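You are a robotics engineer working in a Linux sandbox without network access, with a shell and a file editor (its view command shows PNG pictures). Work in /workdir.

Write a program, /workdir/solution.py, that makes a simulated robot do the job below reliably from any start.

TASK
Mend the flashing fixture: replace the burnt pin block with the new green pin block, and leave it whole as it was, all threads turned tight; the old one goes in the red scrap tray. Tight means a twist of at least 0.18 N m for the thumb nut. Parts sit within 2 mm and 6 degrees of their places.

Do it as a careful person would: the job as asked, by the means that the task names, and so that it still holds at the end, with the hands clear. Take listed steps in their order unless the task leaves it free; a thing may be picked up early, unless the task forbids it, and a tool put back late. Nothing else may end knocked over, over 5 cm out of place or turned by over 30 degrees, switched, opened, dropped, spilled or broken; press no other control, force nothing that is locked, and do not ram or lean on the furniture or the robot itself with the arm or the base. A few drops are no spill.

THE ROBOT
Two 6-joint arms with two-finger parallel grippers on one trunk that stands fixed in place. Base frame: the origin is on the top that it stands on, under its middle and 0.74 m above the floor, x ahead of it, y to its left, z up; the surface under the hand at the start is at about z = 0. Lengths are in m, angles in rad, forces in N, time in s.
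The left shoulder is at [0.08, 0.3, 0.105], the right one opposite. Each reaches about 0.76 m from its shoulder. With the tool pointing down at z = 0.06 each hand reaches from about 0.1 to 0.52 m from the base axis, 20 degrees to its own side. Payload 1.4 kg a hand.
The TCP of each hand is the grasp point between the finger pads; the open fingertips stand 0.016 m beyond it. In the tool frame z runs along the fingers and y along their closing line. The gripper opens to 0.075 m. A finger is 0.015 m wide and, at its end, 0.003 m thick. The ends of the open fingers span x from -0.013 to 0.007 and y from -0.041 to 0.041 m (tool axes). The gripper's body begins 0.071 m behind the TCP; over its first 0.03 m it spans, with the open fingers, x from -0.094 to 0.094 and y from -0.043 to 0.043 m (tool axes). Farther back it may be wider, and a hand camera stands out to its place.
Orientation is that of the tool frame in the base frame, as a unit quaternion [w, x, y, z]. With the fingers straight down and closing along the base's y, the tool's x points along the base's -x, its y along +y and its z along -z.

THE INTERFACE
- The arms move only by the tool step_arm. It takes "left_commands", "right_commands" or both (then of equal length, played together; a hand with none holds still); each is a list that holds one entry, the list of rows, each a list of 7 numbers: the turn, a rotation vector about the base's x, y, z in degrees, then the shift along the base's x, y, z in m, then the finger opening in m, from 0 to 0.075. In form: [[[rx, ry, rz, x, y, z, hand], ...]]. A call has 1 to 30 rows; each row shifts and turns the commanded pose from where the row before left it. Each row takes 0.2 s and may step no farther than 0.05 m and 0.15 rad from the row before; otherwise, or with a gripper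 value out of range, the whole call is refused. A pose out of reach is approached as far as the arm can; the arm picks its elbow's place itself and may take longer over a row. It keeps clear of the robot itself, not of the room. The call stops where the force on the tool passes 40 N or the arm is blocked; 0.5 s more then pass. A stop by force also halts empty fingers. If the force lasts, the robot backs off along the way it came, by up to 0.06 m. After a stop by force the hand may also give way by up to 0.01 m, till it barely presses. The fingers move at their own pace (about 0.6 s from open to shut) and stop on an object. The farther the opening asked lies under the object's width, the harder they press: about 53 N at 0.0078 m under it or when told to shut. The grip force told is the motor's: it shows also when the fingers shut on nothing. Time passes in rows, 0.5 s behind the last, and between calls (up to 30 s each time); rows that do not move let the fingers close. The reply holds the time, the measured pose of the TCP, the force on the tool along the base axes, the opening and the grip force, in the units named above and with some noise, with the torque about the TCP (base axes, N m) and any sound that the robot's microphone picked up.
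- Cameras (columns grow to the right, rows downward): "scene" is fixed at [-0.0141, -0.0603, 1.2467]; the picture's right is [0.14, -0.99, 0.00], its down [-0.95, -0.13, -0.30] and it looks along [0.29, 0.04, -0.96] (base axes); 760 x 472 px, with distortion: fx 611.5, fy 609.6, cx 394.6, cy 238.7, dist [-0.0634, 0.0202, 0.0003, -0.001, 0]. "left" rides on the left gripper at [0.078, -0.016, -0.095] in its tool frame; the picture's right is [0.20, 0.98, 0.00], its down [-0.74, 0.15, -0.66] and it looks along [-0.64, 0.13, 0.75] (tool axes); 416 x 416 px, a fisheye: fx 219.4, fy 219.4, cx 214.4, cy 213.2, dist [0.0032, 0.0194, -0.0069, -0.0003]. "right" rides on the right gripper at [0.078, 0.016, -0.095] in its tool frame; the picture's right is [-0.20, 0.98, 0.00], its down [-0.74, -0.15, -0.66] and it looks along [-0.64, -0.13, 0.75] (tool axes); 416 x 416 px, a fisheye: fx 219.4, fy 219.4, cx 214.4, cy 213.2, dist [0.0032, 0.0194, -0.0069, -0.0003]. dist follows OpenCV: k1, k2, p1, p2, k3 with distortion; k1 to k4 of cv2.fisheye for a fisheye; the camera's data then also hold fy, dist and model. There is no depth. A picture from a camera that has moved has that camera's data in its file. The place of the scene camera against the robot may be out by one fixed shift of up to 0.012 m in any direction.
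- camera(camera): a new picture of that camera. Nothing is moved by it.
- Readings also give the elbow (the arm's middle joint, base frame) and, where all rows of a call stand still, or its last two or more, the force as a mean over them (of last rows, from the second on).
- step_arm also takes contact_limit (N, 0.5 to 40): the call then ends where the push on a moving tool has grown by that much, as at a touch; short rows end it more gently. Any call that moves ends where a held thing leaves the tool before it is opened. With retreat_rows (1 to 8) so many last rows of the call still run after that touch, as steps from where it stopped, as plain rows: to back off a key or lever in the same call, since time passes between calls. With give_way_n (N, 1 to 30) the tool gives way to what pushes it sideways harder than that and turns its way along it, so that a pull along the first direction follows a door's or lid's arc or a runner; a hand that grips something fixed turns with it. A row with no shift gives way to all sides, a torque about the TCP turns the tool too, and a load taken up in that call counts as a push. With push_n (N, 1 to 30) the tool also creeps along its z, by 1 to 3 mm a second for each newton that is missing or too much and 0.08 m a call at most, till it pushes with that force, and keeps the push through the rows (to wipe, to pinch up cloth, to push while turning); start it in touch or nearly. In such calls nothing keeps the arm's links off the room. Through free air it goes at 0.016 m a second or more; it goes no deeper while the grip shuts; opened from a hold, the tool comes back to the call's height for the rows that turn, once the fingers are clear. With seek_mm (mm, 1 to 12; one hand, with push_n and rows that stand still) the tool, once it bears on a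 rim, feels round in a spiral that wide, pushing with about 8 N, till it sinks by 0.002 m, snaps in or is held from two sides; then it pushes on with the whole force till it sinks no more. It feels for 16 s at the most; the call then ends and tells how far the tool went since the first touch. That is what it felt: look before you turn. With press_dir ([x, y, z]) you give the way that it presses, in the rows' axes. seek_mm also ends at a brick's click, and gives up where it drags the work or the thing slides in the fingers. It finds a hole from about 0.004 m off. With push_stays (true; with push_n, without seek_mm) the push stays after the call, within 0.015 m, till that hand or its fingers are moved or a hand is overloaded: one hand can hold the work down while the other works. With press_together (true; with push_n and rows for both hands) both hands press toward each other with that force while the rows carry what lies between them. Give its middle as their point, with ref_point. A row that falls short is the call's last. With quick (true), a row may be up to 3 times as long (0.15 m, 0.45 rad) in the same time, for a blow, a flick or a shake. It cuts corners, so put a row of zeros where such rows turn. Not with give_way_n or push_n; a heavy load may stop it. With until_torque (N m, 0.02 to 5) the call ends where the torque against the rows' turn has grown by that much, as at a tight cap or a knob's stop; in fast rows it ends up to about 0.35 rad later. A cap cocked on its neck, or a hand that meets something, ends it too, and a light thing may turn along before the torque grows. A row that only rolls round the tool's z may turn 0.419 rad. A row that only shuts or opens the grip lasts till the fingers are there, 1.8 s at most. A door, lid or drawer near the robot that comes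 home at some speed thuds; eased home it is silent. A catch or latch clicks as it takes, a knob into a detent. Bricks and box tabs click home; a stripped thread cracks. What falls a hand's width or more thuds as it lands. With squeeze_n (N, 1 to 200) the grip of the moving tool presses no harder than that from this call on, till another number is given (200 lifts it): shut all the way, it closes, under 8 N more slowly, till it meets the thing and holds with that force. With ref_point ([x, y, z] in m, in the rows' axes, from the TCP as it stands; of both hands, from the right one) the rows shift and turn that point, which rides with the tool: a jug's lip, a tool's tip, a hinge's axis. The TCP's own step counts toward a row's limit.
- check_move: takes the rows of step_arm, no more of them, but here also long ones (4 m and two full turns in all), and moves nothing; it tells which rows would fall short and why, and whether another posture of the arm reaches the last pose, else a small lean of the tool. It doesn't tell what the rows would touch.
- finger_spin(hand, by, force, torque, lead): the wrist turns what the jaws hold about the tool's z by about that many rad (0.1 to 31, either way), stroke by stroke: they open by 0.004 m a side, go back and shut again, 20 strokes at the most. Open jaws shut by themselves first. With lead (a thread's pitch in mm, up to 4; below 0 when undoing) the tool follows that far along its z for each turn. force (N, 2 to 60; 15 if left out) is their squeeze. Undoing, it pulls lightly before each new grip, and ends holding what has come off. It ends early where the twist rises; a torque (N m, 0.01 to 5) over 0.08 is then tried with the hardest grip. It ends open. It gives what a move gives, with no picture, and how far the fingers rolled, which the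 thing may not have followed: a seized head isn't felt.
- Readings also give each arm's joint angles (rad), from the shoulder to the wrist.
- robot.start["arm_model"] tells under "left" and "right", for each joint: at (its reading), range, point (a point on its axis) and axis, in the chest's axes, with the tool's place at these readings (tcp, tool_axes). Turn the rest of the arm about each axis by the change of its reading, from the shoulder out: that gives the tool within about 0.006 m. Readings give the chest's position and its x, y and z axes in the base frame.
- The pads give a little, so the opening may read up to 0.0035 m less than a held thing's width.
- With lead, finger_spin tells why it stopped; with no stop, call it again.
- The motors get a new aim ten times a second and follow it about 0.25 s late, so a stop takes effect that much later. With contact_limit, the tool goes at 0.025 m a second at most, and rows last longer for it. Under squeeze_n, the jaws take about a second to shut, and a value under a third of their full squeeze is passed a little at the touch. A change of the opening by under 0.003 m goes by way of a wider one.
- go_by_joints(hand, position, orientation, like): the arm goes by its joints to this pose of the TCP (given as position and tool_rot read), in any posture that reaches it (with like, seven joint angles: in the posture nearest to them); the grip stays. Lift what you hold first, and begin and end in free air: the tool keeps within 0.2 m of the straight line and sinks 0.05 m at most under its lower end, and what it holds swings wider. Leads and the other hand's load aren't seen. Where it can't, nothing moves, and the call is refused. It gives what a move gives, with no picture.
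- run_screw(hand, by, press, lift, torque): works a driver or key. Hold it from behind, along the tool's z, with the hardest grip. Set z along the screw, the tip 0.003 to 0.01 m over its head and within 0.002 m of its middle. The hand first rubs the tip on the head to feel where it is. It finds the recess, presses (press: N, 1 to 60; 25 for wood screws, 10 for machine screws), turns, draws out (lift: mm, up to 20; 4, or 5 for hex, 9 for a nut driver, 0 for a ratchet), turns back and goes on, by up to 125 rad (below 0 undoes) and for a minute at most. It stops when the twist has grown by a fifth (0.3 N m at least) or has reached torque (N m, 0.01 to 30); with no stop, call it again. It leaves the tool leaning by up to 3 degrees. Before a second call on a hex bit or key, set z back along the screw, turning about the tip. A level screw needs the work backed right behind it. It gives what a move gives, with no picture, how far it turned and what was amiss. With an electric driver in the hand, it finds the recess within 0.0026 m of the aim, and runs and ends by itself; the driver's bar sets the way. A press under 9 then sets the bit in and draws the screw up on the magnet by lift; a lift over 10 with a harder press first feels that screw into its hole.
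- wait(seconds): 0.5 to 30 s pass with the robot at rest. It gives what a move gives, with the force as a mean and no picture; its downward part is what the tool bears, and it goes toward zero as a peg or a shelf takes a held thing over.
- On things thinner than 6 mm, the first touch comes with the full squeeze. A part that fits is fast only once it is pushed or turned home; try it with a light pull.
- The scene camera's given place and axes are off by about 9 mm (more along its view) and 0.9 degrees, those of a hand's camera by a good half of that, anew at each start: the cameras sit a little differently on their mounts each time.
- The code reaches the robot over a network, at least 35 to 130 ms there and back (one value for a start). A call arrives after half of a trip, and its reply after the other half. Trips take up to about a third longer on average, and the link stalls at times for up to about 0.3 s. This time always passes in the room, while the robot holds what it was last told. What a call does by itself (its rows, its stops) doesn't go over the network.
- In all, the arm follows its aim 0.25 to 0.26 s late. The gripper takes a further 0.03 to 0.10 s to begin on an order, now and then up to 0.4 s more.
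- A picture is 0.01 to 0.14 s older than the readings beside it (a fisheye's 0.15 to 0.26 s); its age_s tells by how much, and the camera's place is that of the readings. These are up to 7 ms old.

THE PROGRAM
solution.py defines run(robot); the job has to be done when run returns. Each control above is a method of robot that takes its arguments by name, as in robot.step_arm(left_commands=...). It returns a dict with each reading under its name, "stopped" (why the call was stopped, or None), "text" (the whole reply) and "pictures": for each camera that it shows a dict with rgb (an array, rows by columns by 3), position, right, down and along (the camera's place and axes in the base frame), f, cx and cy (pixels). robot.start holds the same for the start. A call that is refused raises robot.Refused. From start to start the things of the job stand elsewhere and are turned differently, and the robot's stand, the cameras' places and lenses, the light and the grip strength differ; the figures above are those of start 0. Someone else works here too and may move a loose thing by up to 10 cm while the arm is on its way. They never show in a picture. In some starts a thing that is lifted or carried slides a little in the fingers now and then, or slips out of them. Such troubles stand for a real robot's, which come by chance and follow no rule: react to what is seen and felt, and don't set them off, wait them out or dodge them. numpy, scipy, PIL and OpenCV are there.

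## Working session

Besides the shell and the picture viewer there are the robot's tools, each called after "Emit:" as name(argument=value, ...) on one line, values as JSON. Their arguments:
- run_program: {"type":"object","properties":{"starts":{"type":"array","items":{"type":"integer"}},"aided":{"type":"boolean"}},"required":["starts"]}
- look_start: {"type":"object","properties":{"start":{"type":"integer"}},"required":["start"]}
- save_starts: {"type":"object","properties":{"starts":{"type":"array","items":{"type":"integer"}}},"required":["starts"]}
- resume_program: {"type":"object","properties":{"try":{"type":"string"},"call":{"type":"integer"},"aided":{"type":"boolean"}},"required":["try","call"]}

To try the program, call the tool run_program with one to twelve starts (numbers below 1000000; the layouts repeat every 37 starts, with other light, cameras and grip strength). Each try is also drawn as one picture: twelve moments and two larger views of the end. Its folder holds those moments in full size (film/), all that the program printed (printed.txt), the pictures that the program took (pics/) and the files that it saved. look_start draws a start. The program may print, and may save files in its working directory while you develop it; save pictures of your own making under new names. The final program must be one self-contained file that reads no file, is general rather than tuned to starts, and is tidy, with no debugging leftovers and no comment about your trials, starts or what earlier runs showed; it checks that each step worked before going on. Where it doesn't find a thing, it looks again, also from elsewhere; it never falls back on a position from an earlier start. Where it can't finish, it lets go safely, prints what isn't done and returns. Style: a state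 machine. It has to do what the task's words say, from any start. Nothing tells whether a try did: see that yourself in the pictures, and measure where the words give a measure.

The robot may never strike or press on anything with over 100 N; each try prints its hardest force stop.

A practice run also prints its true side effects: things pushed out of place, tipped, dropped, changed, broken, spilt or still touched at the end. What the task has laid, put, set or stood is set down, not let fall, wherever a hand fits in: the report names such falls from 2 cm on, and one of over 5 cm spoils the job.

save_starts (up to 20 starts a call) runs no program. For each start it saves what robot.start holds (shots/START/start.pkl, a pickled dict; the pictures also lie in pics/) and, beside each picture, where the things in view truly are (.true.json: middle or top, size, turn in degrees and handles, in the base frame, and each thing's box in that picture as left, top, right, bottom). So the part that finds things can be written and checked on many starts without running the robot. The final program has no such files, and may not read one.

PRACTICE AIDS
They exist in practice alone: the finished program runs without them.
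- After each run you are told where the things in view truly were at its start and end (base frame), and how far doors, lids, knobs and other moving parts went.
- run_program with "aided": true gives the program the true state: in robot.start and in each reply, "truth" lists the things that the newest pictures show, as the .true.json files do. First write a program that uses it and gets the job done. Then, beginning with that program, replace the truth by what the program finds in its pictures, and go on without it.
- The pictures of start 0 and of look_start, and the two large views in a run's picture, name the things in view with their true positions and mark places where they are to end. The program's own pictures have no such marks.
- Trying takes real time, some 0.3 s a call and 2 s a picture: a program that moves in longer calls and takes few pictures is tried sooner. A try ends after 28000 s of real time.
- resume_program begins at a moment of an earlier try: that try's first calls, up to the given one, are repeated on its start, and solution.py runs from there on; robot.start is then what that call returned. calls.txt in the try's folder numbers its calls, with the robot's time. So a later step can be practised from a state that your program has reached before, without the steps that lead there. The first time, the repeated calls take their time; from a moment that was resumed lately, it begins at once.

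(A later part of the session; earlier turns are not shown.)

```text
[442] pick l red bridge 664s/27s [301.0, 132.0, 10.0] y0.0 t0
[456] grasp l red bridge 668s/8s [304.0, 132.0, 18.0] y0.0 t1
    [485] lower True z-expected -2.0 xy [ 0.37 -0.43]
[459] seat l red bridge 700s/69s [300.0, -10.0, 50.0] y-90.0 t0
    [489] seat off [ 1.29 -0.13 -0.3 ] [ 0.1  -1.84 -0.09] True
[488] check l red bridge 700s/2s [300.0, -10.0, 50.0] y-90.0 t0
[490] pick r left thumb nut 722s/24s [144.0, -102.0, 7.0] y99.0 t0 [311.0, -161.0, 7.0] y126.0 t0
[502] grasp r left thumb nut 725s/9s [143.0, -101.0, 16.0] y100.0 t0 [311.0, -161.0, 7.0] y126.0 t0
    [523] lower True z-expected -1.8 xy [-0.36  0.5 ]
[505] seat r left thumb nut 749s/56s [300.0, 46.0, 72.0] y10.0 t0 [311.0, -161.0, 7.0] y126.0 t0
    [527] seat off [ 0.22 -0.16  0.64] [ 0.19 -0.08 -0.  ] True
[526] check r left thumb nut 749s/1s [300.0, 46.0, 72.0] y10.0 t0 [311.0, -161.0, 7.0] y126.0 t0
[528] screw l left thumb nut 852s/162s [300.0, 46.0, 66.0] y28.0 t0 [311.0, -161.0, 7.0] y126.0 t0
[565] tighten l left thumb nut 870s/38s [300.0, 46.0, 66.0] y-16.0 t0 [311.0, -161.0, 7.0] y126.0 t0
    nut 59.2/58.9
[580] pick r right thumb nut 889s/22s [300.0, 46.0, 66.0] y-16.0 t0 [311.0, -161.0, 7.0] y126.0 t0
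[593] grasp r right thumb nut 893s/7s [300.0, 46.0, 66.0] y-16.0 t0 [312.0, -161.0, 17.0] y126.0 t0
    [606] lower True z-expected -2.9 xy [-0.44 -1.05]
[596] seat r right thumb nut 914s/38s [300.0, 46.0, 66.0] y-16.0 t0 [300.0, -66.0, 72.0] y-24.0 t0
    [610] seat off [ 0.68 -0.75  0.12] [ 0.19 -0.57  0.  ] True
[609] check r right thumb nut 914s/2s [300.0, 46.0, 66.0] y-16.0 t0 [300.0, -66.0, 72.0] y-24.0 t0
[610] screw r right thumb nut 1002s/142s [300.0, 46.0, 66.0] y-16.0 t0 [300.0, -66.0, 66.0] y-27.0 t0
[637] tighten r right thumb nut 1016s/26s [300.0, 46.0, 66.0] y-16.0 t0 [300.0, -66.0, 66.0] y-47.0 t0
    nut 58.4/58.9
[647] inspect r burnt pin block 1020s/8s [215.0, -202.0, 13.0] y-58.0 t0
Done: the green pin block is fitted, both nuts are tight and the burnt block is in the tray.
[650] finish r burnt pin block 1024s/5s [215.0, -202.0, 13.0] y-58.0 t0

start 3: the program ran to its end; ended at 924 s after 543 calls; force stops 0; side effects: none; picture: runs/017_start3/film.png
truly, at the start (base frame, m): green pin block middle [0.246, 0.205, 0.009], turned -117.0 degrees; nest plate middle [0.3, 0.04, 0.037], turned -90.0 degrees; reference board middle [0.3, 0.04, 0.041], turned -90.0 degrees; red bridge middle [0.3, 0.04, 0.05], turned -90.0 degrees; thumb nut middle [0.3, 0.096, 0.066], turned -90.0 degrees; thumb nut middle [0.3, -0.016, 0.066], turned -90.0 degrees; burnt pin block middle [0.3, 0.04, 0.027], turned -90.0 degrees; red scrap tray top [0.29, -0.193, 0.004], turned -74.0 degrees; white plug middle [0.351, 0.295, 0.005], turned -90.0 degrees; white plug middle [0.351, 0.341, 0.005], turned -90.0 degrees; blue plug middle [0.348, 0.395, 0.005], turned -90.0 degrees; red scrap tray middle [0.29, -0.193, 0.014], turned -74.0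 degrees; blue plug middle [0.347, 0.441, 0.005], turned -90.0 degrees; docked watch head middle [0.469, 0.47, 0.051], turned -20.0 degrees; white lead middle [0.229, 0.318, 0.002]; red plug middle [0.348, 0.495, 0.005], turned -90.0 degrees
truly, at the end (base frame, m): green pin block middle [0.3, 0.04, 0.027], turned -90.0 degrees; nest plate middle [0.3, 0.04, 0.037], turned -90.0 degrees; reference board middle [0.301, 0.04, 0.041], turned -86.0 degrees; red bridge middle [0.3, 0.04, 0.05], turned -90.0 degrees; thumb nut middle [0.3, 0.096, 0.066], turned 108.0 degrees; thumb nut middle [0.3, -0.016, 0.066], turned 80.0 degrees; burnt pin block middle [0.29, -0.193, 0.013], turned 16.0 degrees; red scrap tray top [0.29, -0.194, 0.004], turned -74.0 degrees; white plug middle [0.351, 0.295, 0.005], turned -90.0 degrees; white plug middle [0.351, 0.341, 0.005], turned -90.0 degrees; blue plug middle [0.348, 0.395, 0.005], turned -90.0 degrees; red scrap tray middle [0.29, -0.194, 0.014], turned -74.0 degrees; blue plug middle [0.347, 0.441, 0.005], turned -90.0 degrees; docked watch head middle [0.469, 0.47, 0.051], turned -20.0 degrees; white lead middle [0.229, 0.318, 0.002]; red plug middle [0.348, 0.495, 0.005], turned -90.0 degrees
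4.0, 43.0, 17.0] y-90.0 t0
    [368] lower True z-expected -1.8 xy [-0.7  -0.48]
[348] seat l red bridge 589s/56s [300.0, 40.0, 50.0] y-90.0 t0
    [372] seat off [-0.19 -0.27 -0.25] [ 0.21 -1.53  0.27] True
[371] check l red bridge 589s/3s [300.0, 40.0, 50.0] y-90.0 t0
[372] pick l left thumb nut 606s/28s [313.0, 184.0, 7.0] y129.0 t0 [357.0, -80.0, 7.0] y102.0 t0
[383] grasp l left thumb nut 610s/9s [313.0, 185.0, 15.0] y130.0 t0 [357.0, -80.0, 7.0] y102.0 t0
seat, left thumb nut: it slipped out of the fingers
[386] seat l left thumb nut 613s/5s [323.0, 182.0, 7.0] y133.0 t0 [357.0, -80.0, 7.0] y102.0 t0
[387] recover l left thumb nut 616s/3s [323.0, 182.0, 7.0] y133.0 t0 [357.0, -80.0, 7.0] y102.0 t0
[389] check l left thumb nut 616s/2s [323.0, 182.0, 7.0] y133.0 t0 [357.0, -80.0, 7.0] y102.0 t0
[390] pick l left thumb nut 628s/22s [323.0, 182.0, 7.0] y133.0 t0 [357.0, -80.0, 7.0] y102.0 t0
[398] grasp l left thumb nut 632s/9s [322.0, 182.0, 15.0] y134.0 t0 [357.0, -80.0, 7.0] y102.0 t0
    [414] lower True z-expected -2.9 xy [0.13 0.28]
[401] seat l left thumb nut 649s/36s [300.0, 96.0, 72.0] y134.0 t0 [357.0, -80.0, 7.0] y102.0 t0
    [418] seat off [-0.51  0.06 -0.41] [-0.93 -0.04 -0.  ] True
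[417] check l left thumb nut 649s/2s [300.0, 96.0, 72.0] y134.0 t0 [357.0, -80.0, 7.0] y102.0 t0
[418] screw l left thumb nut 742s/156s [300.0, 96.0, 66.0] y145.0 t0 [357.0, -80.0, 7.0] y102.0 t0
[452] tighten l left thumb nut 758s/31s [300.0, 96.0, 66.0] y108.0 t0 [357.0, -80.0, 7.0] y102.0 t0
    nut 58.8/58.9
[464] pick r right thumb nut 777s/22s [300.0, 96.0, 66.0] y108.0 t0 [357.0, -80.0, 7.0] y102.0 t0
[476] grasp r right thumb nut 780s/8s [300.0, 96.0, 66.0] y108.0 t0 [358.0, -79.0, 15.0] y103.0 t0
    [489] lower True z-expected -2.8 xy [-0.14 -0.91]
[479] seat r right thumb nut 796s/30s [300.0, 96.0, 66.0] y108.0 t0 [300.0, -16.0, 72.0] y104.0 t0
    [493] seat off [-0.25 -0.25 -0.47] [-0.05 -0.71 -0.  ] True
[492] check r right thumb nut 796s/2s [300.0, 96.0, 66.0] y108.0 t0 [300.0, -16.0, 72.0] y104.0 t0
[494] screw l right thumb nut 892s/141s [300.0, 96.0, 66.0] y108.0 t0 [300.0, -16.0, 66.0] y-166.0 t0
[522] tighten l right thumb nut 916s/54s [300.0, 96.0, 66.0] y108.0 t0 [300.0, -16.0, 66.0] y80.0 t0
    nut 59.1/58.9
[539] inspect l burnt pin block 920s/8s [290.0, -193.0, 13.0] y16.0 t0
Done: the green pin block is fitted, both nuts are tight and the burnt block is in the tray.
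[542] finish l burnt pin block 924s/4s [290.0, -193.0, 13.0] y16.0 t0

start 5: the program ran to its end; ended at 1054 s after 615 calls; force stops 0; side effects: none; picture: runs/017_start5/film.png
truly, at the start (base frame, m): green pin block middle [0.327, 0.204, 0.009], turned 120.0 degrees; nest plate middle [0.3, 0.04, 0.037], turned -90.0 degrees; reference board middle [0.3, 0.04, 0.041], turned -90.0 degrees; red bridge middle [0.3, 0.04, 0.05], turned -90.0 degrees; thumb nut middle [0.3, 0.096, 0.066], turned -90.0 degrees; thumb nut middle [0.3, -0.016, 0.066], turned -90.0 degrees; red scrap tray top [0.39, -0.157, 0.004], turned -98.0 degrees; white plug middle [0.351, 0.295, 0.005], turned -90.0 degrees; white plug middle [0.351, 0.341, 0.005], turned -90.0 degrees; blue plug middle [0.348, 0.395, 0.005], turned -90.0 degrees; red scrap tray middle [0.39, -0.157, 0.014], turned -98.0 degrees; blue plug middle [0.347, 0.441, 0.005], turned -90.0 degrees; docked watch head middle [0.469, 0.47, 0.051], turned -20.0 degrees; white lead middle [0.229, 0.318, 0.002]; red plug middle [0.348, 0.495, 0.005], turned -90.0 degrees; blue lead middle [0.229, 0.418, 0.002]
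truly, at the end (base frame, m): green pin block middle [0.3, 0.04, 0.027], turned -90.0 degrees; nest plate middle [0.3, 0.04, 0.037], turned -90.0 degrees; reference board middle [0.3, 0.04, 0.041], turned -88.0 degrees; red bridge middle [0.3, 0.04, 0.05], turned -90.0 degrees; thumb nut middle [0.3, 0.096, 0.066], turned -67.0 degrees; thumb nut middle [0.3, -0.016, 0.066], turned -27.0 degrees; burnt pin block middle [0.392, -0.159, 0.013], turned 23.0 degrees; red scrap tray top [0.39, -0.157, 0.004], turned -98.0 degrees; white plug middle [0.351, 0.295, 0.005], turned -90.0 degrees; white plug middle [0.351, 0.341, 0.005], turned -90.0 degrees; red scrap tray middle [0.39, -0.157, 0.014], turned -98.0 degrees; white lead middle [0.229, 0.318, 0.002]; blue lead middle [0.229, 0.418, 0.002]; red lead middle [0.229, 0.518, 0.002]; fixture leaflet middle [0.567, -0.025, 0.133], turned -90.0 degrees; wiring chart middle [0.637, 0.568, 0.144], turned -90.0 degrees
95] lower True z-expected -1.8 xy [0.16 0.6 ]
[379] pick l reference board 658s/29s [240.0, 165.0, 5.0] y-94.0 t4
[396] grasp l reference board 662s/9s [240.0, 164.0, 14.0] y-93.0 t1
    [412] lower True z-expected -2.9 xy [-0.4  -0.71]
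[399] seat l reference board 681s/39s [300.0, 40.0, 41.0] y-88.0 t0
    [416] seat off [-0.26 -0.48 -0.25] [0.17 0.68 0.55] True
[415] check l reference board 681s/2s [300.0, 40.0, 41.0] y-88.0 t0
[416] pick l red bridge 693s/19s [128.0, 36.0, 10.0] y-91.0 t0
[426] grasp l red bridge 697s/9s [129.0, 35.0, 17.0] y-91.0 t0
    [443] lower True z-expected -2.0 xy [-1.19 -0.69]
[429] seat l red bridge 719s/43s [300.0, 40.0, 50.0] y-90.0 t0
    [447] seat off [ 0.03 -0.21  0.16] [ 0.33 -1.17 -0.14] True
[446] check l red bridge 719s/2s [300.0, 40.0, 50.0] y-90.0 t0
[447] pick l left thumb nut 735s/26s [185.0, -74.0, 7.0] y108.0 t0 [239.0, -80.0, 7.0] y137.0 t0
[458] grasp l left thumb nut 739s/9s [186.0, -78.0, 15.0] y106.0 t0 [239.0, -80.0, 7.0] y137.0 t0
    [472] lower True z-expected -3.6 xy [-0.61  0.46]
[461] seat l left thumb nut 761s/45s [300.0, 96.0, 72.0] y-43.0 t0 [239.0, -80.0, 7.0] y137.0 t0
    [476] seat off [-0.52 -0.26  0.31] [ 0.17 -0.19 -0.  ] True
[475] check l left thumb nut 761s/2s [300.0, 96.0, 72.0] y-43.0 t0 [239.0, -80.0, 7.0] y137.0 t0
[476] screw l left thumb nut 856s/144s [300.0, 96.0, 66.0] y-51.0 t0 [239.0, -80.0, 7.0] y137.0 t0
[509] tighten l left thumb nut 872s/29s [300.0, 96.0, 66.0] y-67.0 t0 [239.0, -80.0, 7.0] y137.0 t0
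    nut 59.4/58.9
[520] pick r right thumb nut 891s/19s [300.0, 96.0, 66.0] y-67.0 t0 [239.0, -80.0, 7.0] y137.0 t0
[531] grasp r right thumb nut 895s/8s [300.0, 96.0, 66.0] y-67.0 t0 [240.0, -80.0, 18.0] y137.0 t0
    [556] lower True z-expected -2.6 xy [-0.18 -0.89]
[534] seat r right thumb nut 920s/48s [300.0, 96.0, 66.0] y-67.0 t0 [300.0, -16.0, 72.0] y106.0 t0
    [560] seat off [-0.13 -0.83 -0.46] [ 0.49  0.26 -0.  ] True
[559] check r right thumb nut 920s/2s [300.0, 96.0, 66.0] y-67.0 t0 [300.0, -16.0, 72.0] y106.0 t0
[560] screw r right thumb nut 1021s/148s [300.0, 96.0, 66.0] y-67.0 t0 [300.0, -16.0, 66.0] y108.0 t0
[594] tighten r right thumb nut 1046s/56s [300.0, 96.0, 66.0] y-67.0 t0 [300.0, -16.0, 66.0] y-27.0 t0
    nut 59.1/58.9
[611] inspect r burnt pin block 1049s/7s [392.0, -159.0, 13.0] y23.0 t0
Done: the green pin block is fitted, both nuts are tight and the burnt block is in the tray.
[614] finish r burnt pin block 1054s/5s [392.0, -159.0, 13.0] y23.0 t0

start 6: the program ran to its end; ended at 923 s after 532 calls; force stops 0; side effects: none; picture: runs/017_start6/film.png
truly, at the start (base frame, m): green pin block middle [0.185, 0.172, 0.009], turned 36.0 degrees; nest plate middle [0.35, 0.04, 0.037], turned -90.0 degrees; reference board middle [0.35, 0.04, 0.041], turned -90.0 degrees; red bridge middle [0.35, 0.04, 0.05], turned -90.0 degrees; thumb nut middle [0.35, 0.096, 0.066], turned -90.0 degrees; thumb nut middle [0.35, -0.016, 0.066], turned -90.0 degrees; red scrap tray top [0.284, -0.136, 0.004], turned -117.0 degrees; white plug middle [0.401, 0.295, 0.005], turned -90.0 degrees; white plug middle [0.401, 0.341, 0.005], turned -90.0 degrees; blue plug middle [0.398, 0.395, 0.005], turned -90.0 degrees; white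 lead middle [0.279, 0.318, 0.002]; blue plug middle [0.397, 0.441, 0.005], turned -90.0 degrees; blue lead middle [0.279, 0.418, 0.002]; docked watch head middle [0.519, 0.47, 0.051], turned -20.0 degrees; red scrap tray middle [0.284, -0.136, 0.014], turned -117.0 degrees; red plug middle [0.398, 0.495, 0.005], turned -90.0 degrees
truly, at the end (base frame, m): green pin block middle [0.35, 0.04, 0.027], turned -90.0 degrees; nest plate middle [0.35, 0.04, 0.037], turned -90.0 degrees; reference board middle [0.35, 0.04, 0.041], turned -90.0 degrees; red bridge middle [0.35, 0.04, 0.05], turned -90.0 degrees; thumb nut middle [0.515, 0.112, 0.013], turned 166.0 degrees; thumb nut middle [0.404, -0.092, 0.007], turned 43.0 degrees; burnt pin block middle [0.284, -0.135, 0.013], turned -147.0 degrees; red scrap tray top [0.284, -0.136, 0.004], turned -117.0 degrees; white plug middle [0.401, 0.295, 0.005], turned -90.0 degrees; red scrap tray middle [0.284, -0.136, 0.014], turned -117.0 degrees; white plug middle [0.401, 0.341, 0.005], turned -90.0 degrees; white lead middle [0.279, 0.318, 0.002]; blue plug middle [0.398, 0.395, 0.005], turned -90.0 degrees; blue plug middle [0.397, 0.441, 0.005], turned -90.0 degrees; blue lead middle [0.279, 0.418, 0.002]; docked watch head middle [0.519, 0.47, 0.051], turned -20.0 degrees
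ence board 620s/9s [291.0, 173.0, 14.0] y-90.0 t0
    [380] lower True z-expected -2.0 xy [0.75 0.19]
[372] seat l reference board 636s/36s [350.0, 40.0, 41.0] y-90.0 t0
    [384] seat off [ 0.27 -0.31 -0.04] [-0.51  0.65 -1.35] True
[383] check l reference board 636s/2s [350.0, 40.0, 41.0] y-90.0 t0
[384] pick l red bridge 650s/25s [177.0, 45.0, 10.0] y-90.0 t0
[398] grasp l red bridge 654s/8s [177.0, 45.0, 20.0] y-90.0 t0
    [420] lower True z-expected -1.2 xy [-0.28  0.27]
[401] seat l red bridge 680s/53s [350.0, 40.0, 50.0] y-90.0 t0
    [424] seat off [0.22 0.19 0.  ] [ 0.16 -1.8   0.12] True
[423] check l red bridge 680s/2s [350.0, 40.0, 50.0] y-90.0 t0
[424] pick l left thumb nut 687s/10s [515.0, 112.0, 13.0] y166.0 t90 [404.0, -92.0, 7.0] y43.0 t0
[426] find l left thumb nut 692s/8s [515.0, 112.0, 13.0] y166.0 t90 [404.0, -92.0, 7.0] y43.0 t0
[428] pick l left thumb nut 698s/9s [515.0, 112.0, 13.0] y166.0 t90 [404.0, -92.0, 7.0] y43.0 t0
find, left thumb nut: the left thumb nut was not found
[430] find r left thumb nut 774s/118s [515.0, 112.0, 13.0] y166.0 t90 [404.0, -92.0, 7.0] y43.0 t0
[463] recover r left thumb nut 776s/2s [515.0, 112.0, 13.0] y166.0 t90 [404.0, -92.0, 7.0] y43.0 t0
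[464] check r left thumb nut 776s/2s [515.0, 112.0, 13.0] y166.0 t90 [404.0, -92.0, 7.0] y43.0 t0
[465] find r left thumb nut 816s/62s [515.0, 112.0, 13.0] y166.0 t90 [404.0, -92.0, 7.0] y43.0 t0
[484] pick l left thumb nut 825s/6s [515.0, 112.0, 13.0] y166.0 t90 [404.0, -92.0, 7.0] y43.0 t0
[486] find l left thumb nut 830s/8s [515.0, 112.0, 13.0] y166.0 t90 [404.0, -92.0, 7.0] y43.0 t0
pick, left thumb nut: it does not show under the hand
[488] pick l left thumb nut 838s/14s [515.0, 112.0, 13.0] y166.0 t90 [404.0, -92.0, 7.0] y43.0 t0
[492] recover l left thumb nut 842s/6s [515.0, 112.0, 13.0] y166.0 t90 [404.0, -92.0, 7.0] y43.0 t0
[494] check l left thumb nut 842s/2s [515.0, 112.0, 13.0] y166.0 t90 [404.0, -92.0, 7.0] y43.0 t0
[495] find l left thumb nut 847s/8s [515.0, 112.0, 13.0] y166.0 t90 [404.0, -92.0, 7.0] y43.0 t0
pick, left thumb nut: it does not show under the hand
[497] pick l left thumb nut 855s/13s [515.0, 112.0, 13.0] y166.0 t90 [404.0, -92.0, 7.0] y43.0 t0
[501] recover l left thumb nut 859s/7s [515.0, 112.0, 13.0] y166.0 t90 [404.0, -92.0, 7.0] y43.0 t0
[503] check l left thumb nut 859s/2s [515.0, 112.0, 13.0] y166.0 t90 [404.0, -92.0, 7.0] y43.0 t0
[504] find r left thumb nut 923s/93s [515.0, 112.0, 13.0] y166.0 t90 [404.0, -92.0, 7.0] y43.0 t0

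start 7: the program ran to its end; ended at 952 s after 583 calls; force stops 0; side effects: none; picture: runs/017_start7/film.png
truly, at the start (base frame, m): green pin block middle [0.215, -0.194, 0.009], turned -18.0 degrees; nest plate middle [0.3, -0.01, 0.037], turned -90.0 degrees; reference board middle [0.3, -0.01, 0.041], turned -90.0 degrees; red bridge middle [0.3, -0.01, 0.05], turned -90.0 degrees; thumb nut middle [0.3, 0.046, 0.066], turned -90.0 degrees; thumb nut middle [0.3, -0.066, 0.066], turned -90.0 degrees; burnt pin block middle [0.3, -0.01, 0.027], turned -90.0 degrees; red scrap tray top [0.398, -0.191, 0.004], turned -74.0 degrees; white plug middle [0.351, 0.291, 0.005], turned -90.0 degrees; white plug middle [0.351, 0.245, 0.005], turned -90.0 degrees; blue plug middle [0.348, 0.345, 0.005], turned -90.0 degrees; red scrap tray middle [0.398, -0.191, 0.014], turned -74.0 degrees; docked watch head middle [0.469, 0.42, 0.051], turned -20.0 degrees; blue plug middle [0.347, 0.391, 0.005], turned -90.0 degrees; red plug middle [0.348, 0.445, 0.005], turned -90.0 degrees; white lead middle [0.229, 0.268, 0.002]
truly, at the end (base frame, m): green pin block middle [0.3, -0.01, 0.027], turned -90.0 degrees; nest plate middle [0.3, -0.01, 0.037], turned -90.0 degrees; reference board middle [0.301, -0.009, 0.041], turned -89.0 degrees; red bridge middle [0.3, -0.01, 0.05], turned -90.0 degrees; thumb nut middle [0.3, 0.046, 0.066], turned 71.0 degrees; thumb nut middle [0.3, -0.066, 0.066], turned 68.0 degrees; burnt pin block middle [0.402, -0.191, 0.013], turned -163.0 degrees; red scrap tray top [0.398, -0.191, 0.004], turned -74.0 degrees; white plug middle [0.351, 0.291, 0.005], turned -90.0 degrees; blue plug middle [0.348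, 0.345, 0.005], turned -90.0 degrees; white plug middle [0.351, 0.245, 0.005], turned -90.0 degrees; red scrap tray middle [0.398, -0.191, 0.014], turned -74.0 degrees; blue plug middle [0.347, 0.391, 0.005], turned -90.0 degrees; docked watch head middle [0.469, 0.42, 0.051], turned -20.0 degrees; red plug middle [0.348, 0.445, 0.005], turned -90.0 degrees; white lead middle [0.229, 0.268, 0.002]
18.0, 10.0] y-90.0 t0
[374] grasp r red bridge 586s/8s [133.0, -16.0, 19.0] y-90.0 t0
    [397] lower True z-expected -1.5 xy [-0.17  0.24]
[377] seat r red bridge 610s/54s [300.0, -10.0, 50.0] y-90.0 t0
    [401] seat off [ 0.25 -0.27 -0.79] [ 0.29 -2.57  0.19] True
[400] check r red bridge 610s/3s [300.0, -10.0, 50.0] y-90.0 t0
[402] pick l left thumb nut 630s/21s [296.0, 136.0, 7.0] y128.0 t0 [230.0, -130.0, 7.0] y125.0 t0
[411] grasp l left thumb nut 634s/12s [299.0, 133.0, 17.0] y129.0 t0 [230.0, -130.0, 7.0] y125.0 t0
    [433] lower True z-expected -1.2 xy [-0.26 -0.05]
[414] seat l left thumb nut 655s/49s [300.0, 46.0, 72.0] y99.0 t0 [230.0, -130.0, 7.0] y125.0 t0
    [437] seat off [ 0.09 -0.04  0.4 ] [-0.1  -0.51 -0.  ] True
[436] check l left thumb nut 655s/3s [300.0, 46.0, 72.0] y99.0 t0 [230.0, -130.0, 7.0] y125.0 t0
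[437] screw l left thumb nut 748s/155s [300.0, 46.0, 66.0] y113.0 t0 [230.0, -130.0, 7.0] y125.0 t0
tighten, left thumb nut: the left arm did not get through: stopped in row 4 (left hand): the held thing left the tool; the commanded pose is now the measured one
[465] tighten l left thumb nut 766s/40s [300.0, 46.0, 66.0] y74.0 t0 [230.0, -130.0, 7.0] y125.0 t0
    nut 58.3/58.9
[478] recover l left thumb nut 769s/4s [300.0, 46.0, 66.0] y74.0 t0 [230.0, -130.0, 7.0] y125.0 t0
[480] screw l left thumb nut 769s/0s [300.0, 46.0, 66.0] y74.0 t0 [230.0, -130.0, 7.0] y125.0 t0
[480] tighten l left thumb nut 782s/24s [300.0, 46.0, 66.0] y71.0 t0 [230.0, -130.0, 7.0] y125.0 t0
    nut 58.6/59.0
[491] pick r right thumb nut 802s/21s [300.0, 46.0, 66.0] y71.0 t0 [230.0, -130.0, 7.0] y125.0 t0
[504] grasp r right thumb nut 806s/8s [300.0, 46.0, 66.0] y71.0 t0 [231.0, -129.0, 17.0] y125.0 t0
    [523] lower True z-expected -3.2 xy [-0.75 -0.32]
[507] seat r right thumb nut 826s/40s [300.0, 46.0, 66.0] y71.0 t0 [300.0, -66.0, 72.0] y95.0 t0
    [527] seat off [-0.28 -0.93 -0.87] [-0.11 -0.7  -0.  ] True
[526] check r right thumb nut 826s/2s [300.0, 46.0, 66.0] y71.0 t0 [300.0, -66.0, 72.0] y95.0 t0
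[527] screw r right thumb nut 928s/152s [300.0, 46.0, 66.0] y71.0 t0 [300.0, -66.0, 66.0] y91.0 t0
[568] tighten r right thumb nut 944s/26s [300.0, 46.0, 66.0] y71.0 t0 [300.0, -66.0, 66.0] y68.0 t0
    nut 59.4/58.9
[579] inspect r burnt pin block 947s/8s [402.0, -191.0, 13.0] y-163.0 t0
Done: the green pin block is fitted, both nuts are tight and the burnt block is in the tray.
[582] finish r burnt pin block 952s/4s [402.0, -191.0, 13.0] y-163.0 t0

start 8: the program ran to its end; ended at 872 s after 526 calls; force stops 0; side effects: none; picture: runs/017_start8/film.png
truly, at the start (base frame, m): green pin block middle [0.369, 0.213, 0.009], turned -72.0 degrees; nest plate middle [0.3, 0.04, 0.037], turned -90.0 degrees; reference board middle [0.3, 0.04, 0.041], turned -90.0 degrees; red bridge middle [0.3, 0.04, 0.05], turned -90.0 degrees; thumb nut middle [0.3, 0.096, 0.066], turned -90.0 degrees; thumb nut middle [0.3, -0.016, 0.066], turned -90.0 degrees; burnt pin block middle [0.3, 0.04, 0.027], turned -90.0 degrees; red scrap tray top [0.245, -0.163, 0.004], turned -106.0 degrees; white plug middle [0.351, 0.295, 0.005], turned -90.0 degrees; white plug middle [0.351, 0.341, 0.005], turned -90.0 degrees; blue plug middle [0.348, 0.395, 0.005], turned -90.0 degrees; blue plug middle [0.347, 0.441, 0.005], turned -90.0 degrees; docked watch head middle [0.469, 0.47, 0.051], turned -20.0 degrees; white lead middle [0.229, 0.318, 0.002]; red plug middle [0.348, 0.495, 0.005], turned -90.0 degrees; red scrap tray middle [0.245, -0.163, 0.014], turned -106.0 degrees
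truly, at the end (base frame, m): green pin block middle [0.3, 0.04, 0.027], turned -90.0 degrees; nest plate middle [0.3, 0.041, 0.037], turned -90.0 degrees; reference board middle [0.299, 0.041, 0.041], turned -89.0 degrees; red bridge middle [0.3, 0.04, 0.05], turned -90.0 degrees; thumb nut middle [0.3, 0.096, 0.066], turned 123.0 degrees; thumb nut middle [0.3, -0.016, 0.066], turned 133.0 degrees; burnt pin block middle [0.246, -0.163, 0.013], turned -17.0 degrees; red scrap tray top [0.245, -0.163, 0.004], turned -106.0 degrees; white plug middle [0.351, 0.295, 0.005], turned -90.0 degrees; white plug middle [0.351, 0.341, 0.005], turned -90.0 degrees; blue plug middle [0.348, 0.395, 0.005], turned -90.0 degrees; blue plug middle [0.347, 0.441, 0.005], turned -90.0 degrees; docked watch head middle [0.469, 0.47, 0.051], turned -20.0 degrees; white lead middle [0.229, 0.318, 0.002]; red plug middle [0.348, 0.495, 0.005], turned -90.0 degrees; red scrap tray middle [0.245, -0.163, 0.014], turned -106.0 degrees
 [316] lower True z-expected -1.5 xy [ 1.06 -0.39]
[300] pick l reference board 510s/32s [235.0, 166.0, 4.0] y-89.0 t0
[317] grasp l reference board 514s/9s [235.0, 167.0, 15.0] y-89.0 t0
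    [335] lower True z-expected -2.4 xy [-0.78  1.18]
[320] seat l reference board 533s/39s [299.0, 42.0, 41.0] y-89.0 t3
    [339] seat off [-0.46  0.57 -0.11] [ 1.75  1.35 -0.03] True
[338] check l reference board 533s/2s [299.0, 42.0, 41.0] y-89.0 t3
[339] pick l red bridge 544s/20s [387.0, 25.0, 10.0] y-90.0 t0
[351] grasp l red bridge 548s/9s [390.0, 23.0, 20.0] y-90.0 t0
    [363] lower True z-expected -2.1 xy [-0.22 -0.66]
[354] seat l red bridge 565s/35s [300.0, 40.0, 50.0] y-90.0 t1
    [367] seat off [ 0.56 -0.19  0.6 ] [0.51 0.58 0.03] True
[366] check l red bridge 565s/2s [300.0, 40.0, 50.0] y-90.0 t1
[367] pick l left thumb nut 584s/29s [290.0, 191.0, 7.0] y127.0 t0 [343.0, -85.0, 7.0] y123.0 t0
[381] grasp l left thumb nut 588s/8s [291.0, 188.0, 18.0] y127.0 t0 [343.0, -85.0, 7.0] y123.0 t0
    [397] lower True z-expected -2.6 xy [-0.48  0.97]
[384] seat l left thumb nut 606s/38s [300.0, 96.0, 72.0] y127.0 t0 [343.0, -85.0, 7.0] y123.0 t0
    [401] seat off [-0.37  0.23  0.49] [-0.76  0.17 -0.  ] True
[400] check l left thumb nut 606s/2s [300.0, 96.0, 72.0] y127.0 t0 [343.0, -85.0, 7.0] y123.0 t0
[401] screw l left thumb nut 693s/145s [300.0, 96.0, 66.0] y137.0 t0 [343.0, -85.0, 7.0] y123.0 t0
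[428] tighten l left thumb nut 708s/30s [300.0, 96.0, 66.0] y123.0 t0 [343.0, -85.0, 7.0] y123.0 t0
    nut 59.3/58.9
[441] pick r right thumb nut 730s/27s [300.0, 96.0, 66.0] y123.0 t0 [343.0, -85.0, 7.0] y123.0 t0
[454] grasp r right thumb nut 734s/9s [300.0, 96.0, 66.0] y123.0 t0 [345.0, -84.0, 15.0] y124.0 t1
    [467] lower True z-expected -1.8 xy [ 0.55 -0.6 ]
[457] seat r right thumb nut 750s/34s [300.0, 96.0, 66.0] y123.0 t0 [300.0, -16.0, 72.0] y155.0 t0
    [471] seat off [ 0.76 -0.95  0.43] [0.19 0.94 0.  ] True
[470] check r right thumb nut 750s/2s [300.0, 96.0, 66.0] y123.0 t0 [300.0, -16.0, 72.0] y155.0 t0
[471] screw r right thumb nut 847s/149s [300.0, 96.0, 66.0] y123.0 t0 [300.0, -16.0, 66.0] y157.0 t0
[511] tighten r right thumb nut 862s/29s [300.0, 96.0, 66.0] y123.0 t0 [300.0, -16.0, 66.0] y133.0 t0
    nut 58.3/58.9
[522] inspect r burnt pin block 866s/8s [246.0, -163.0, 13.0] y-17.0 t0
Done: the green pin block is fitted, both nuts are tight and the burnt block is in the tray.
[525] finish r burnt pin block 872s/5s [246.0, -163.0, 13.0] y-17.0 t0

start 9: the program ran to its end; ended at 925 s after 528 calls; force stops 0; side effects: none; picture: runs/017_start9/film.png
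truly, at the start (base frame, m): green pin block middle [0.285, 0.195, 0.009], turned -172.0 degrees; nest plate middle [0.35, 0.04, 0.037], turned -90.0 degrees; reference board middle [0.35, 0.04, 0.041], turned -90.0 degrees; red bridge middle [0.35, 0.04, 0.05], turned -90.0 degrees; thumb nut middle [0.35, 0.096, 0.066], turned -90.0 degrees; thumb nut middle [0.35, -0.016, 0.066], turned -90.0 degrees; burnt pin block middle [0.35, 0.04, 0.027], turned -90.0 degrees; red scrap tray top [0.269, -0.155, 0.004], turned -57.0 degrees; white plug middle [0.401, 0.295, 0.005], turned -90.0 degrees; white plug middle [0.401, 0.341, 0.005], turned -90.0 degrees; blue plug middle [0.398, 0.395, 0.005], turned -90.0 degrees; white lead middle [0.279, 0.318, 0.002]; blue plug middle [0.397, 0.441, 0.005], turned -90.0 degrees; blue lead middle [0.279, 0.418, 0.002]; red scrap tray middle [0.269, -0.155, 0.014], turned -57.0 degrees; red plug middle [0.398, 0.495, 0.005], turned -90.0 degrees
truly, at the end (base frame, m): green pin block middle [0.35, 0.04, 0.027], turned -90.0 degrees; nest plate middle [0.35, 0.04, 0.037], turned -90.0 degrees; reference board middle [0.351, 0.04, 0.041], turned -91.0 degrees; red bridge middle [0.35, 0.04, 0.05], turned -90.0 degrees; thumb nut middle [0.35, 0.096, 0.066], turned 136.0 degrees; thumb nut middle [0.35, -0.016, 0.066], turned -95.0 degrees; burnt pin block middle [0.271, -0.151, 0.013], turned -147.0 degrees; red scrap tray top [0.269, -0.155, 0.004], turned -57.0 degrees; white plug middle [0.401, 0.295, 0.005], turned -90.0 degrees; white plug middle [0.401, 0.341, 0.005], turned -90.0 degrees; blue plug middle [0.398, 0.395, 0.005], turned -90.0 degrees; white lead middle [0.279, 0.318, 0.002]; blue lead middle [0.279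, 0.418, 0.002]; red scrap tray middle [0.269, -0.155, 0.014], turned -57.0 degrees; fixture leaflet middle [0.592, -0.063, 0.133], turned -83.0 degrees; wiring chart middle [0.687, 0.568, 0.144], turned -90.0 degrees
 y-90.0 t31
the reference board does not show clearly in the fingers
the reference board does not show clearly in the fingers
the reference board does not show clearly in the fingers
    [351] lower True z-expected -4.3 xy [0.36 0.29]
[334] seat l reference board 592s/53s [351.0, 40.0, 41.0] y-91.0 t0
    [355] seat off [ 0.3  -0.65  0.18] [-0.03  0.14 -0.14] True
[354] check l reference board 592s/2s [351.0, 40.0, 41.0] y-91.0 t0
[355] pick l red bridge 600s/17s [175.0, 39.0, 10.0] y-90.0 t0
[362] grasp l red bridge 604s/10s [175.0, 37.0, 18.0] y-90.0 t0
    [380] lower True z-expected -2.1 xy [-0.25 -0.03]
[365] seat l red bridge 626s/49s [350.0, 40.0, 50.0] y-90.0 t0
    [384] seat off [ 0.33  0.1  -0.76] [ 0.05 -1.88  0.04] True
[383] check l red bridge 626s/2s [350.0, 40.0, 50.0] y-90.0 t0
[384] pick l left thumb nut 642s/25s [227.0, 152.0, 7.0] y127.0 t0 [344.0, -99.0, 7.0] y172.0 t0
[394] grasp l left thumb nut 646s/9s [229.0, 151.0, 17.0] y128.0 t1 [344.0, -99.0, 7.0] y172.0 t0
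    [409] lower True z-expected -3.1 xy [-0.58  0.7 ]
[397] seat l left thumb nut 662s/35s [350.0, 96.0, 72.0] y158.0 t0 [344.0, -99.0, 7.0] y172.0 t0
    [413] seat off [-0.51  0.57 -0.55] [-0.93  0.05  0.  ] True
[412] check l left thumb nut 662s/2s [350.0, 96.0, 72.0] y158.0 t0 [344.0, -99.0, 7.0] y172.0 t0
[413] screw l left thumb nut 750s/158s [350.0, 96.0, 66.0] y-178.0 t0 [344.0, -99.0, 7.0] y172.0 t0
[440] tighten l left thumb nut 765s/35s [350.0, 96.0, 66.0] y136.0 t0 [344.0, -99.0, 7.0] y172.0 t0
    nut 59.1/58.9
[452] pick r right thumb nut 781s/17s [350.0, 96.0, 66.0] y136.0 t0 [344.0, -99.0, 7.0] y172.0 t0
[460] grasp r right thumb nut 785s/8s [350.0, 96.0, 66.0] y136.0 t0 [345.0, -98.0, 14.0] y172.0 t1
    [475] lower True z-expected -1.5 xy [-0.42  0.38]
[463] seat r right thumb nut 805s/40s [350.0, 96.0, 66.0] y136.0 t0 [350.0, -16.0, 72.0] y-68.0 t0
    [479] seat off [-0.11 -0.35  0.72] [0.01 0.34 0.  ] True
[478] check r right thumb nut 805s/2s [350.0, 96.0, 66.0] y136.0 t0 [350.0, -16.0, 72.0] y-68.0 t0
[479] screw r right thumb nut 901s/153s [350.0, 96.0, 66.0] y136.0 t0 [350.0, -16.0, 66.0] y-66.0 t0
[515] tighten r right thumb nut 915s/25s [350.0, 96.0, 66.0] y136.0 t0 [350.0, -16.0, 66.0] y-95.0 t0
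    nut 59.7/58.9
[524] inspect r burnt pin block 919s/9s [271.0, -151.0, 13.0] y-147.0 t0
Done: the green pin block is fitted, both nuts are tight and the burnt block is in the tray.
[527] finish r burnt pin block 925s/5s [271.0, -151.0, 13.0] y-147.0 t0

start 10: the program ran to its end; ended at 935 s after 575 calls; force stops 0; side effects: none; picture: runs/017_start10/film.png
truly, at the start (base frame, m): green pin block middle [0.4, 0.025, 0.009], turned 149.0 degrees; nest plate middle [0.3, 0.04, 0.037], turned -90.0 degrees; reference board middle [0.3, 0.04, 0.041], turned -90.0 degrees; red bridge middle [0.3, 0.04, 0.05], turned -90.0 degrees; thumb nut middle [0.3, 0.096, 0.066], turned -90.0 degrees; thumb nut middle [0.3, -0.016, 0.066], turned -90.0 degrees; red scrap tray top [0.272, -0.142, 0.004], turned -122.0 degrees; white plug middle [0.351, 0.295, 0.005], turned -90.0 degrees; white plug middle [0.351, 0.341, 0.005], turned -90.0 degrees; blue plug middle [0.348, 0.395, 0.005], turned -90.0 degrees; blue plug middle [0.347, 0.441, 0.005], turned -90.0 degrees; docked watch head middle [0.469, 0.47, 0.051], turned -20.0 degrees; white lead middle [0.229, 0.318, 0.002]; red plug middle [0.348, 0.495, 0.005], turned -90.0 degrees; blue lead middle [0.229, 0.418, 0.002]; red scrap tray middle [0.272, -0.142, 0.014], turned -122.0 degrees
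truly, at the end (base frame, m): green pin block middle [0.3, 0.04, 0.027], turned -90.0 degrees; nest plate middle [0.3, 0.04, 0.037], turned -90.0 degrees; reference board middle [0.3, 0.04, 0.041], turned -90.0 degrees; red bridge middle [0.3, 0.04, 0.05], turned -90.0 degrees; thumb nut middle [0.3, 0.096, 0.066], turned -49.0 degrees; thumb nut middle [0.3, -0.016, 0.066], turned 161.0 degrees; burnt pin block middle [0.275, -0.139, 0.013], turned 27.0 degrees; red scrap tray top [0.272, -0.142, 0.004], turned -122.0 degrees; white plug middle [0.351, 0.295, 0.005], turned -90.0 degrees; white plug middle [0.351, 0.341, 0.005], turned -90.0 degrees; blue plug middle [0.348, 0.395, 0.005], turned -90.0 degrees; blue plug middle [0.347, 0.441, 0.005], turned -90.0 degrees; docked watch head middle [0.469, 0.47, 0.051], turned -20.0 degrees; white lead middle [0.229, 0.318, 0.002]; red plug middle [0.348, 0.495, 0.005], turned -90.0 degrees; blue lead middle [0.229, 0.418, 0.002]
55] False
    [369] lower True z-expected -1.1 xy [ 1.24 -1.01]
[354] pick l reference board 575s/28s [300.0, 40.0, 41.0] y-86.0 t0
[370] grasp l reference board 579s/8s [301.0, 39.0, 45.0] y-85.0 t1
    [387] lower True z-expected -2.0 xy [0.08 1.27]
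[373] seat l reference board 595s/35s [300.0, 41.0, 41.0] y-89.0 t3
    [391] seat off [ 0.22  0.52 -0.26] [ 1.77  0.56 -0.6 ] True
[390] check l reference board 595s/2s [300.0, 41.0, 41.0] y-89.0 t3
[391] pick l red bridge 605s/21s [136.0, 37.0, 10.0] y-90.0 t0
[401] grasp l red bridge 609s/8s [137.0, 34.0, 17.0] y-90.0 t1
    [412] lower True z-expected -2.4 xy [-0.22  0.46]
[404] seat l red bridge 625s/35s [300.0, 40.0, 50.0] y-90.0 t0
    [416] seat off [-0.1   0.21  0.59] [ 0.42 -1.14 -0.01] True
[415] check l red bridge 625s/3s [300.0, 40.0, 50.0] y-90.0 t0
[416] pick l left thumb nut 641s/26s [192.0, -73.0, 7.0] y125.0 t0 [276.0, 178.0, 7.0] y7.0 t0
[428] grasp l left thumb nut 645s/8s [192.0, -74.0, 15.0] y126.0 t1 [276.0, 178.0, 7.0] y7.0 t0
    [442] lower True z-expected -3.8 xy [-1.8   1.23]
[431] seat l left thumb nut 666s/39s [300.0, 96.0, 72.0] y-24.0 t0 [276.0, 178.0, 7.0] y7.0 t0
    [446] seat off [-0.6   0.19 -0.06] [-0.4  -0.71  0.  ] True
[445] check l left thumb nut 666s/3s [300.0, 96.0, 72.0] y-24.0 t0 [276.0, 178.0, 7.0] y7.0 t0
[446] screw l left thumb nut 755s/146s [300.0, 96.0, 66.0] y-1.0 t0 [276.0, 178.0, 7.0] y7.0 t0
[477] tighten l left thumb nut 771s/29s [300.0, 96.0, 66.0] y-49.0 t0 [276.0, 178.0, 7.0] y7.0 t0
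    nut 59.5/58.9
[488] pick l right thumb nut 785s/24s [300.0, 96.0, 66.0] y-49.0 t0 [276.0, 178.0, 7.0] y7.0 t0
[501] grasp l right thumb nut 789s/8s [300.0, 96.0, 66.0] y-49.0 t0 [277.0, 177.0, 18.0] y7.0 t0
    [521] lower True z-expected -2.8 xy [-0.54 -0.85]
[504] seat l right thumb nut 813s/47s [300.0, 96.0, 66.0] y-49.0 t0 [300.0, -16.0, 72.0] y-174.0 t0
    [525] seat off [ 0.04 -0.47 -0.44] [-0.47  0.11 -0.  ] True
[524] check l right thumb nut 813s/2s [300.0, 96.0, 66.0] y-49.0 t0 [300.0, -16.0, 72.0] y-174.0 t0
[525] screw l right thumb nut 910s/150s [300.0, 96.0, 66.0] y-49.0 t0 [300.0, -16.0, 66.0] y-143.0 t0
[559] tighten l right thumb nut 927s/35s [300.0, 96.0, 66.0] y-49.0 t0 [300.0, -16.0, 66.0] y161.0 t0
    nut 60.0/58.9
[571] inspect l burnt pin block 930s/7s [275.0, -139.0, 13.0] y27.0 t0
Done: the green pin block is fitted, both nuts are tight and the burnt block is in the tray.
[574] finish l burnt pin block 935s/4s [275.0, -139.0, 13.0] y27.0 t0

start 11: the program ran to its end; ended at 1031 s after 641 calls; force stops 0; side effects: none; picture: runs/017_start11/film.png
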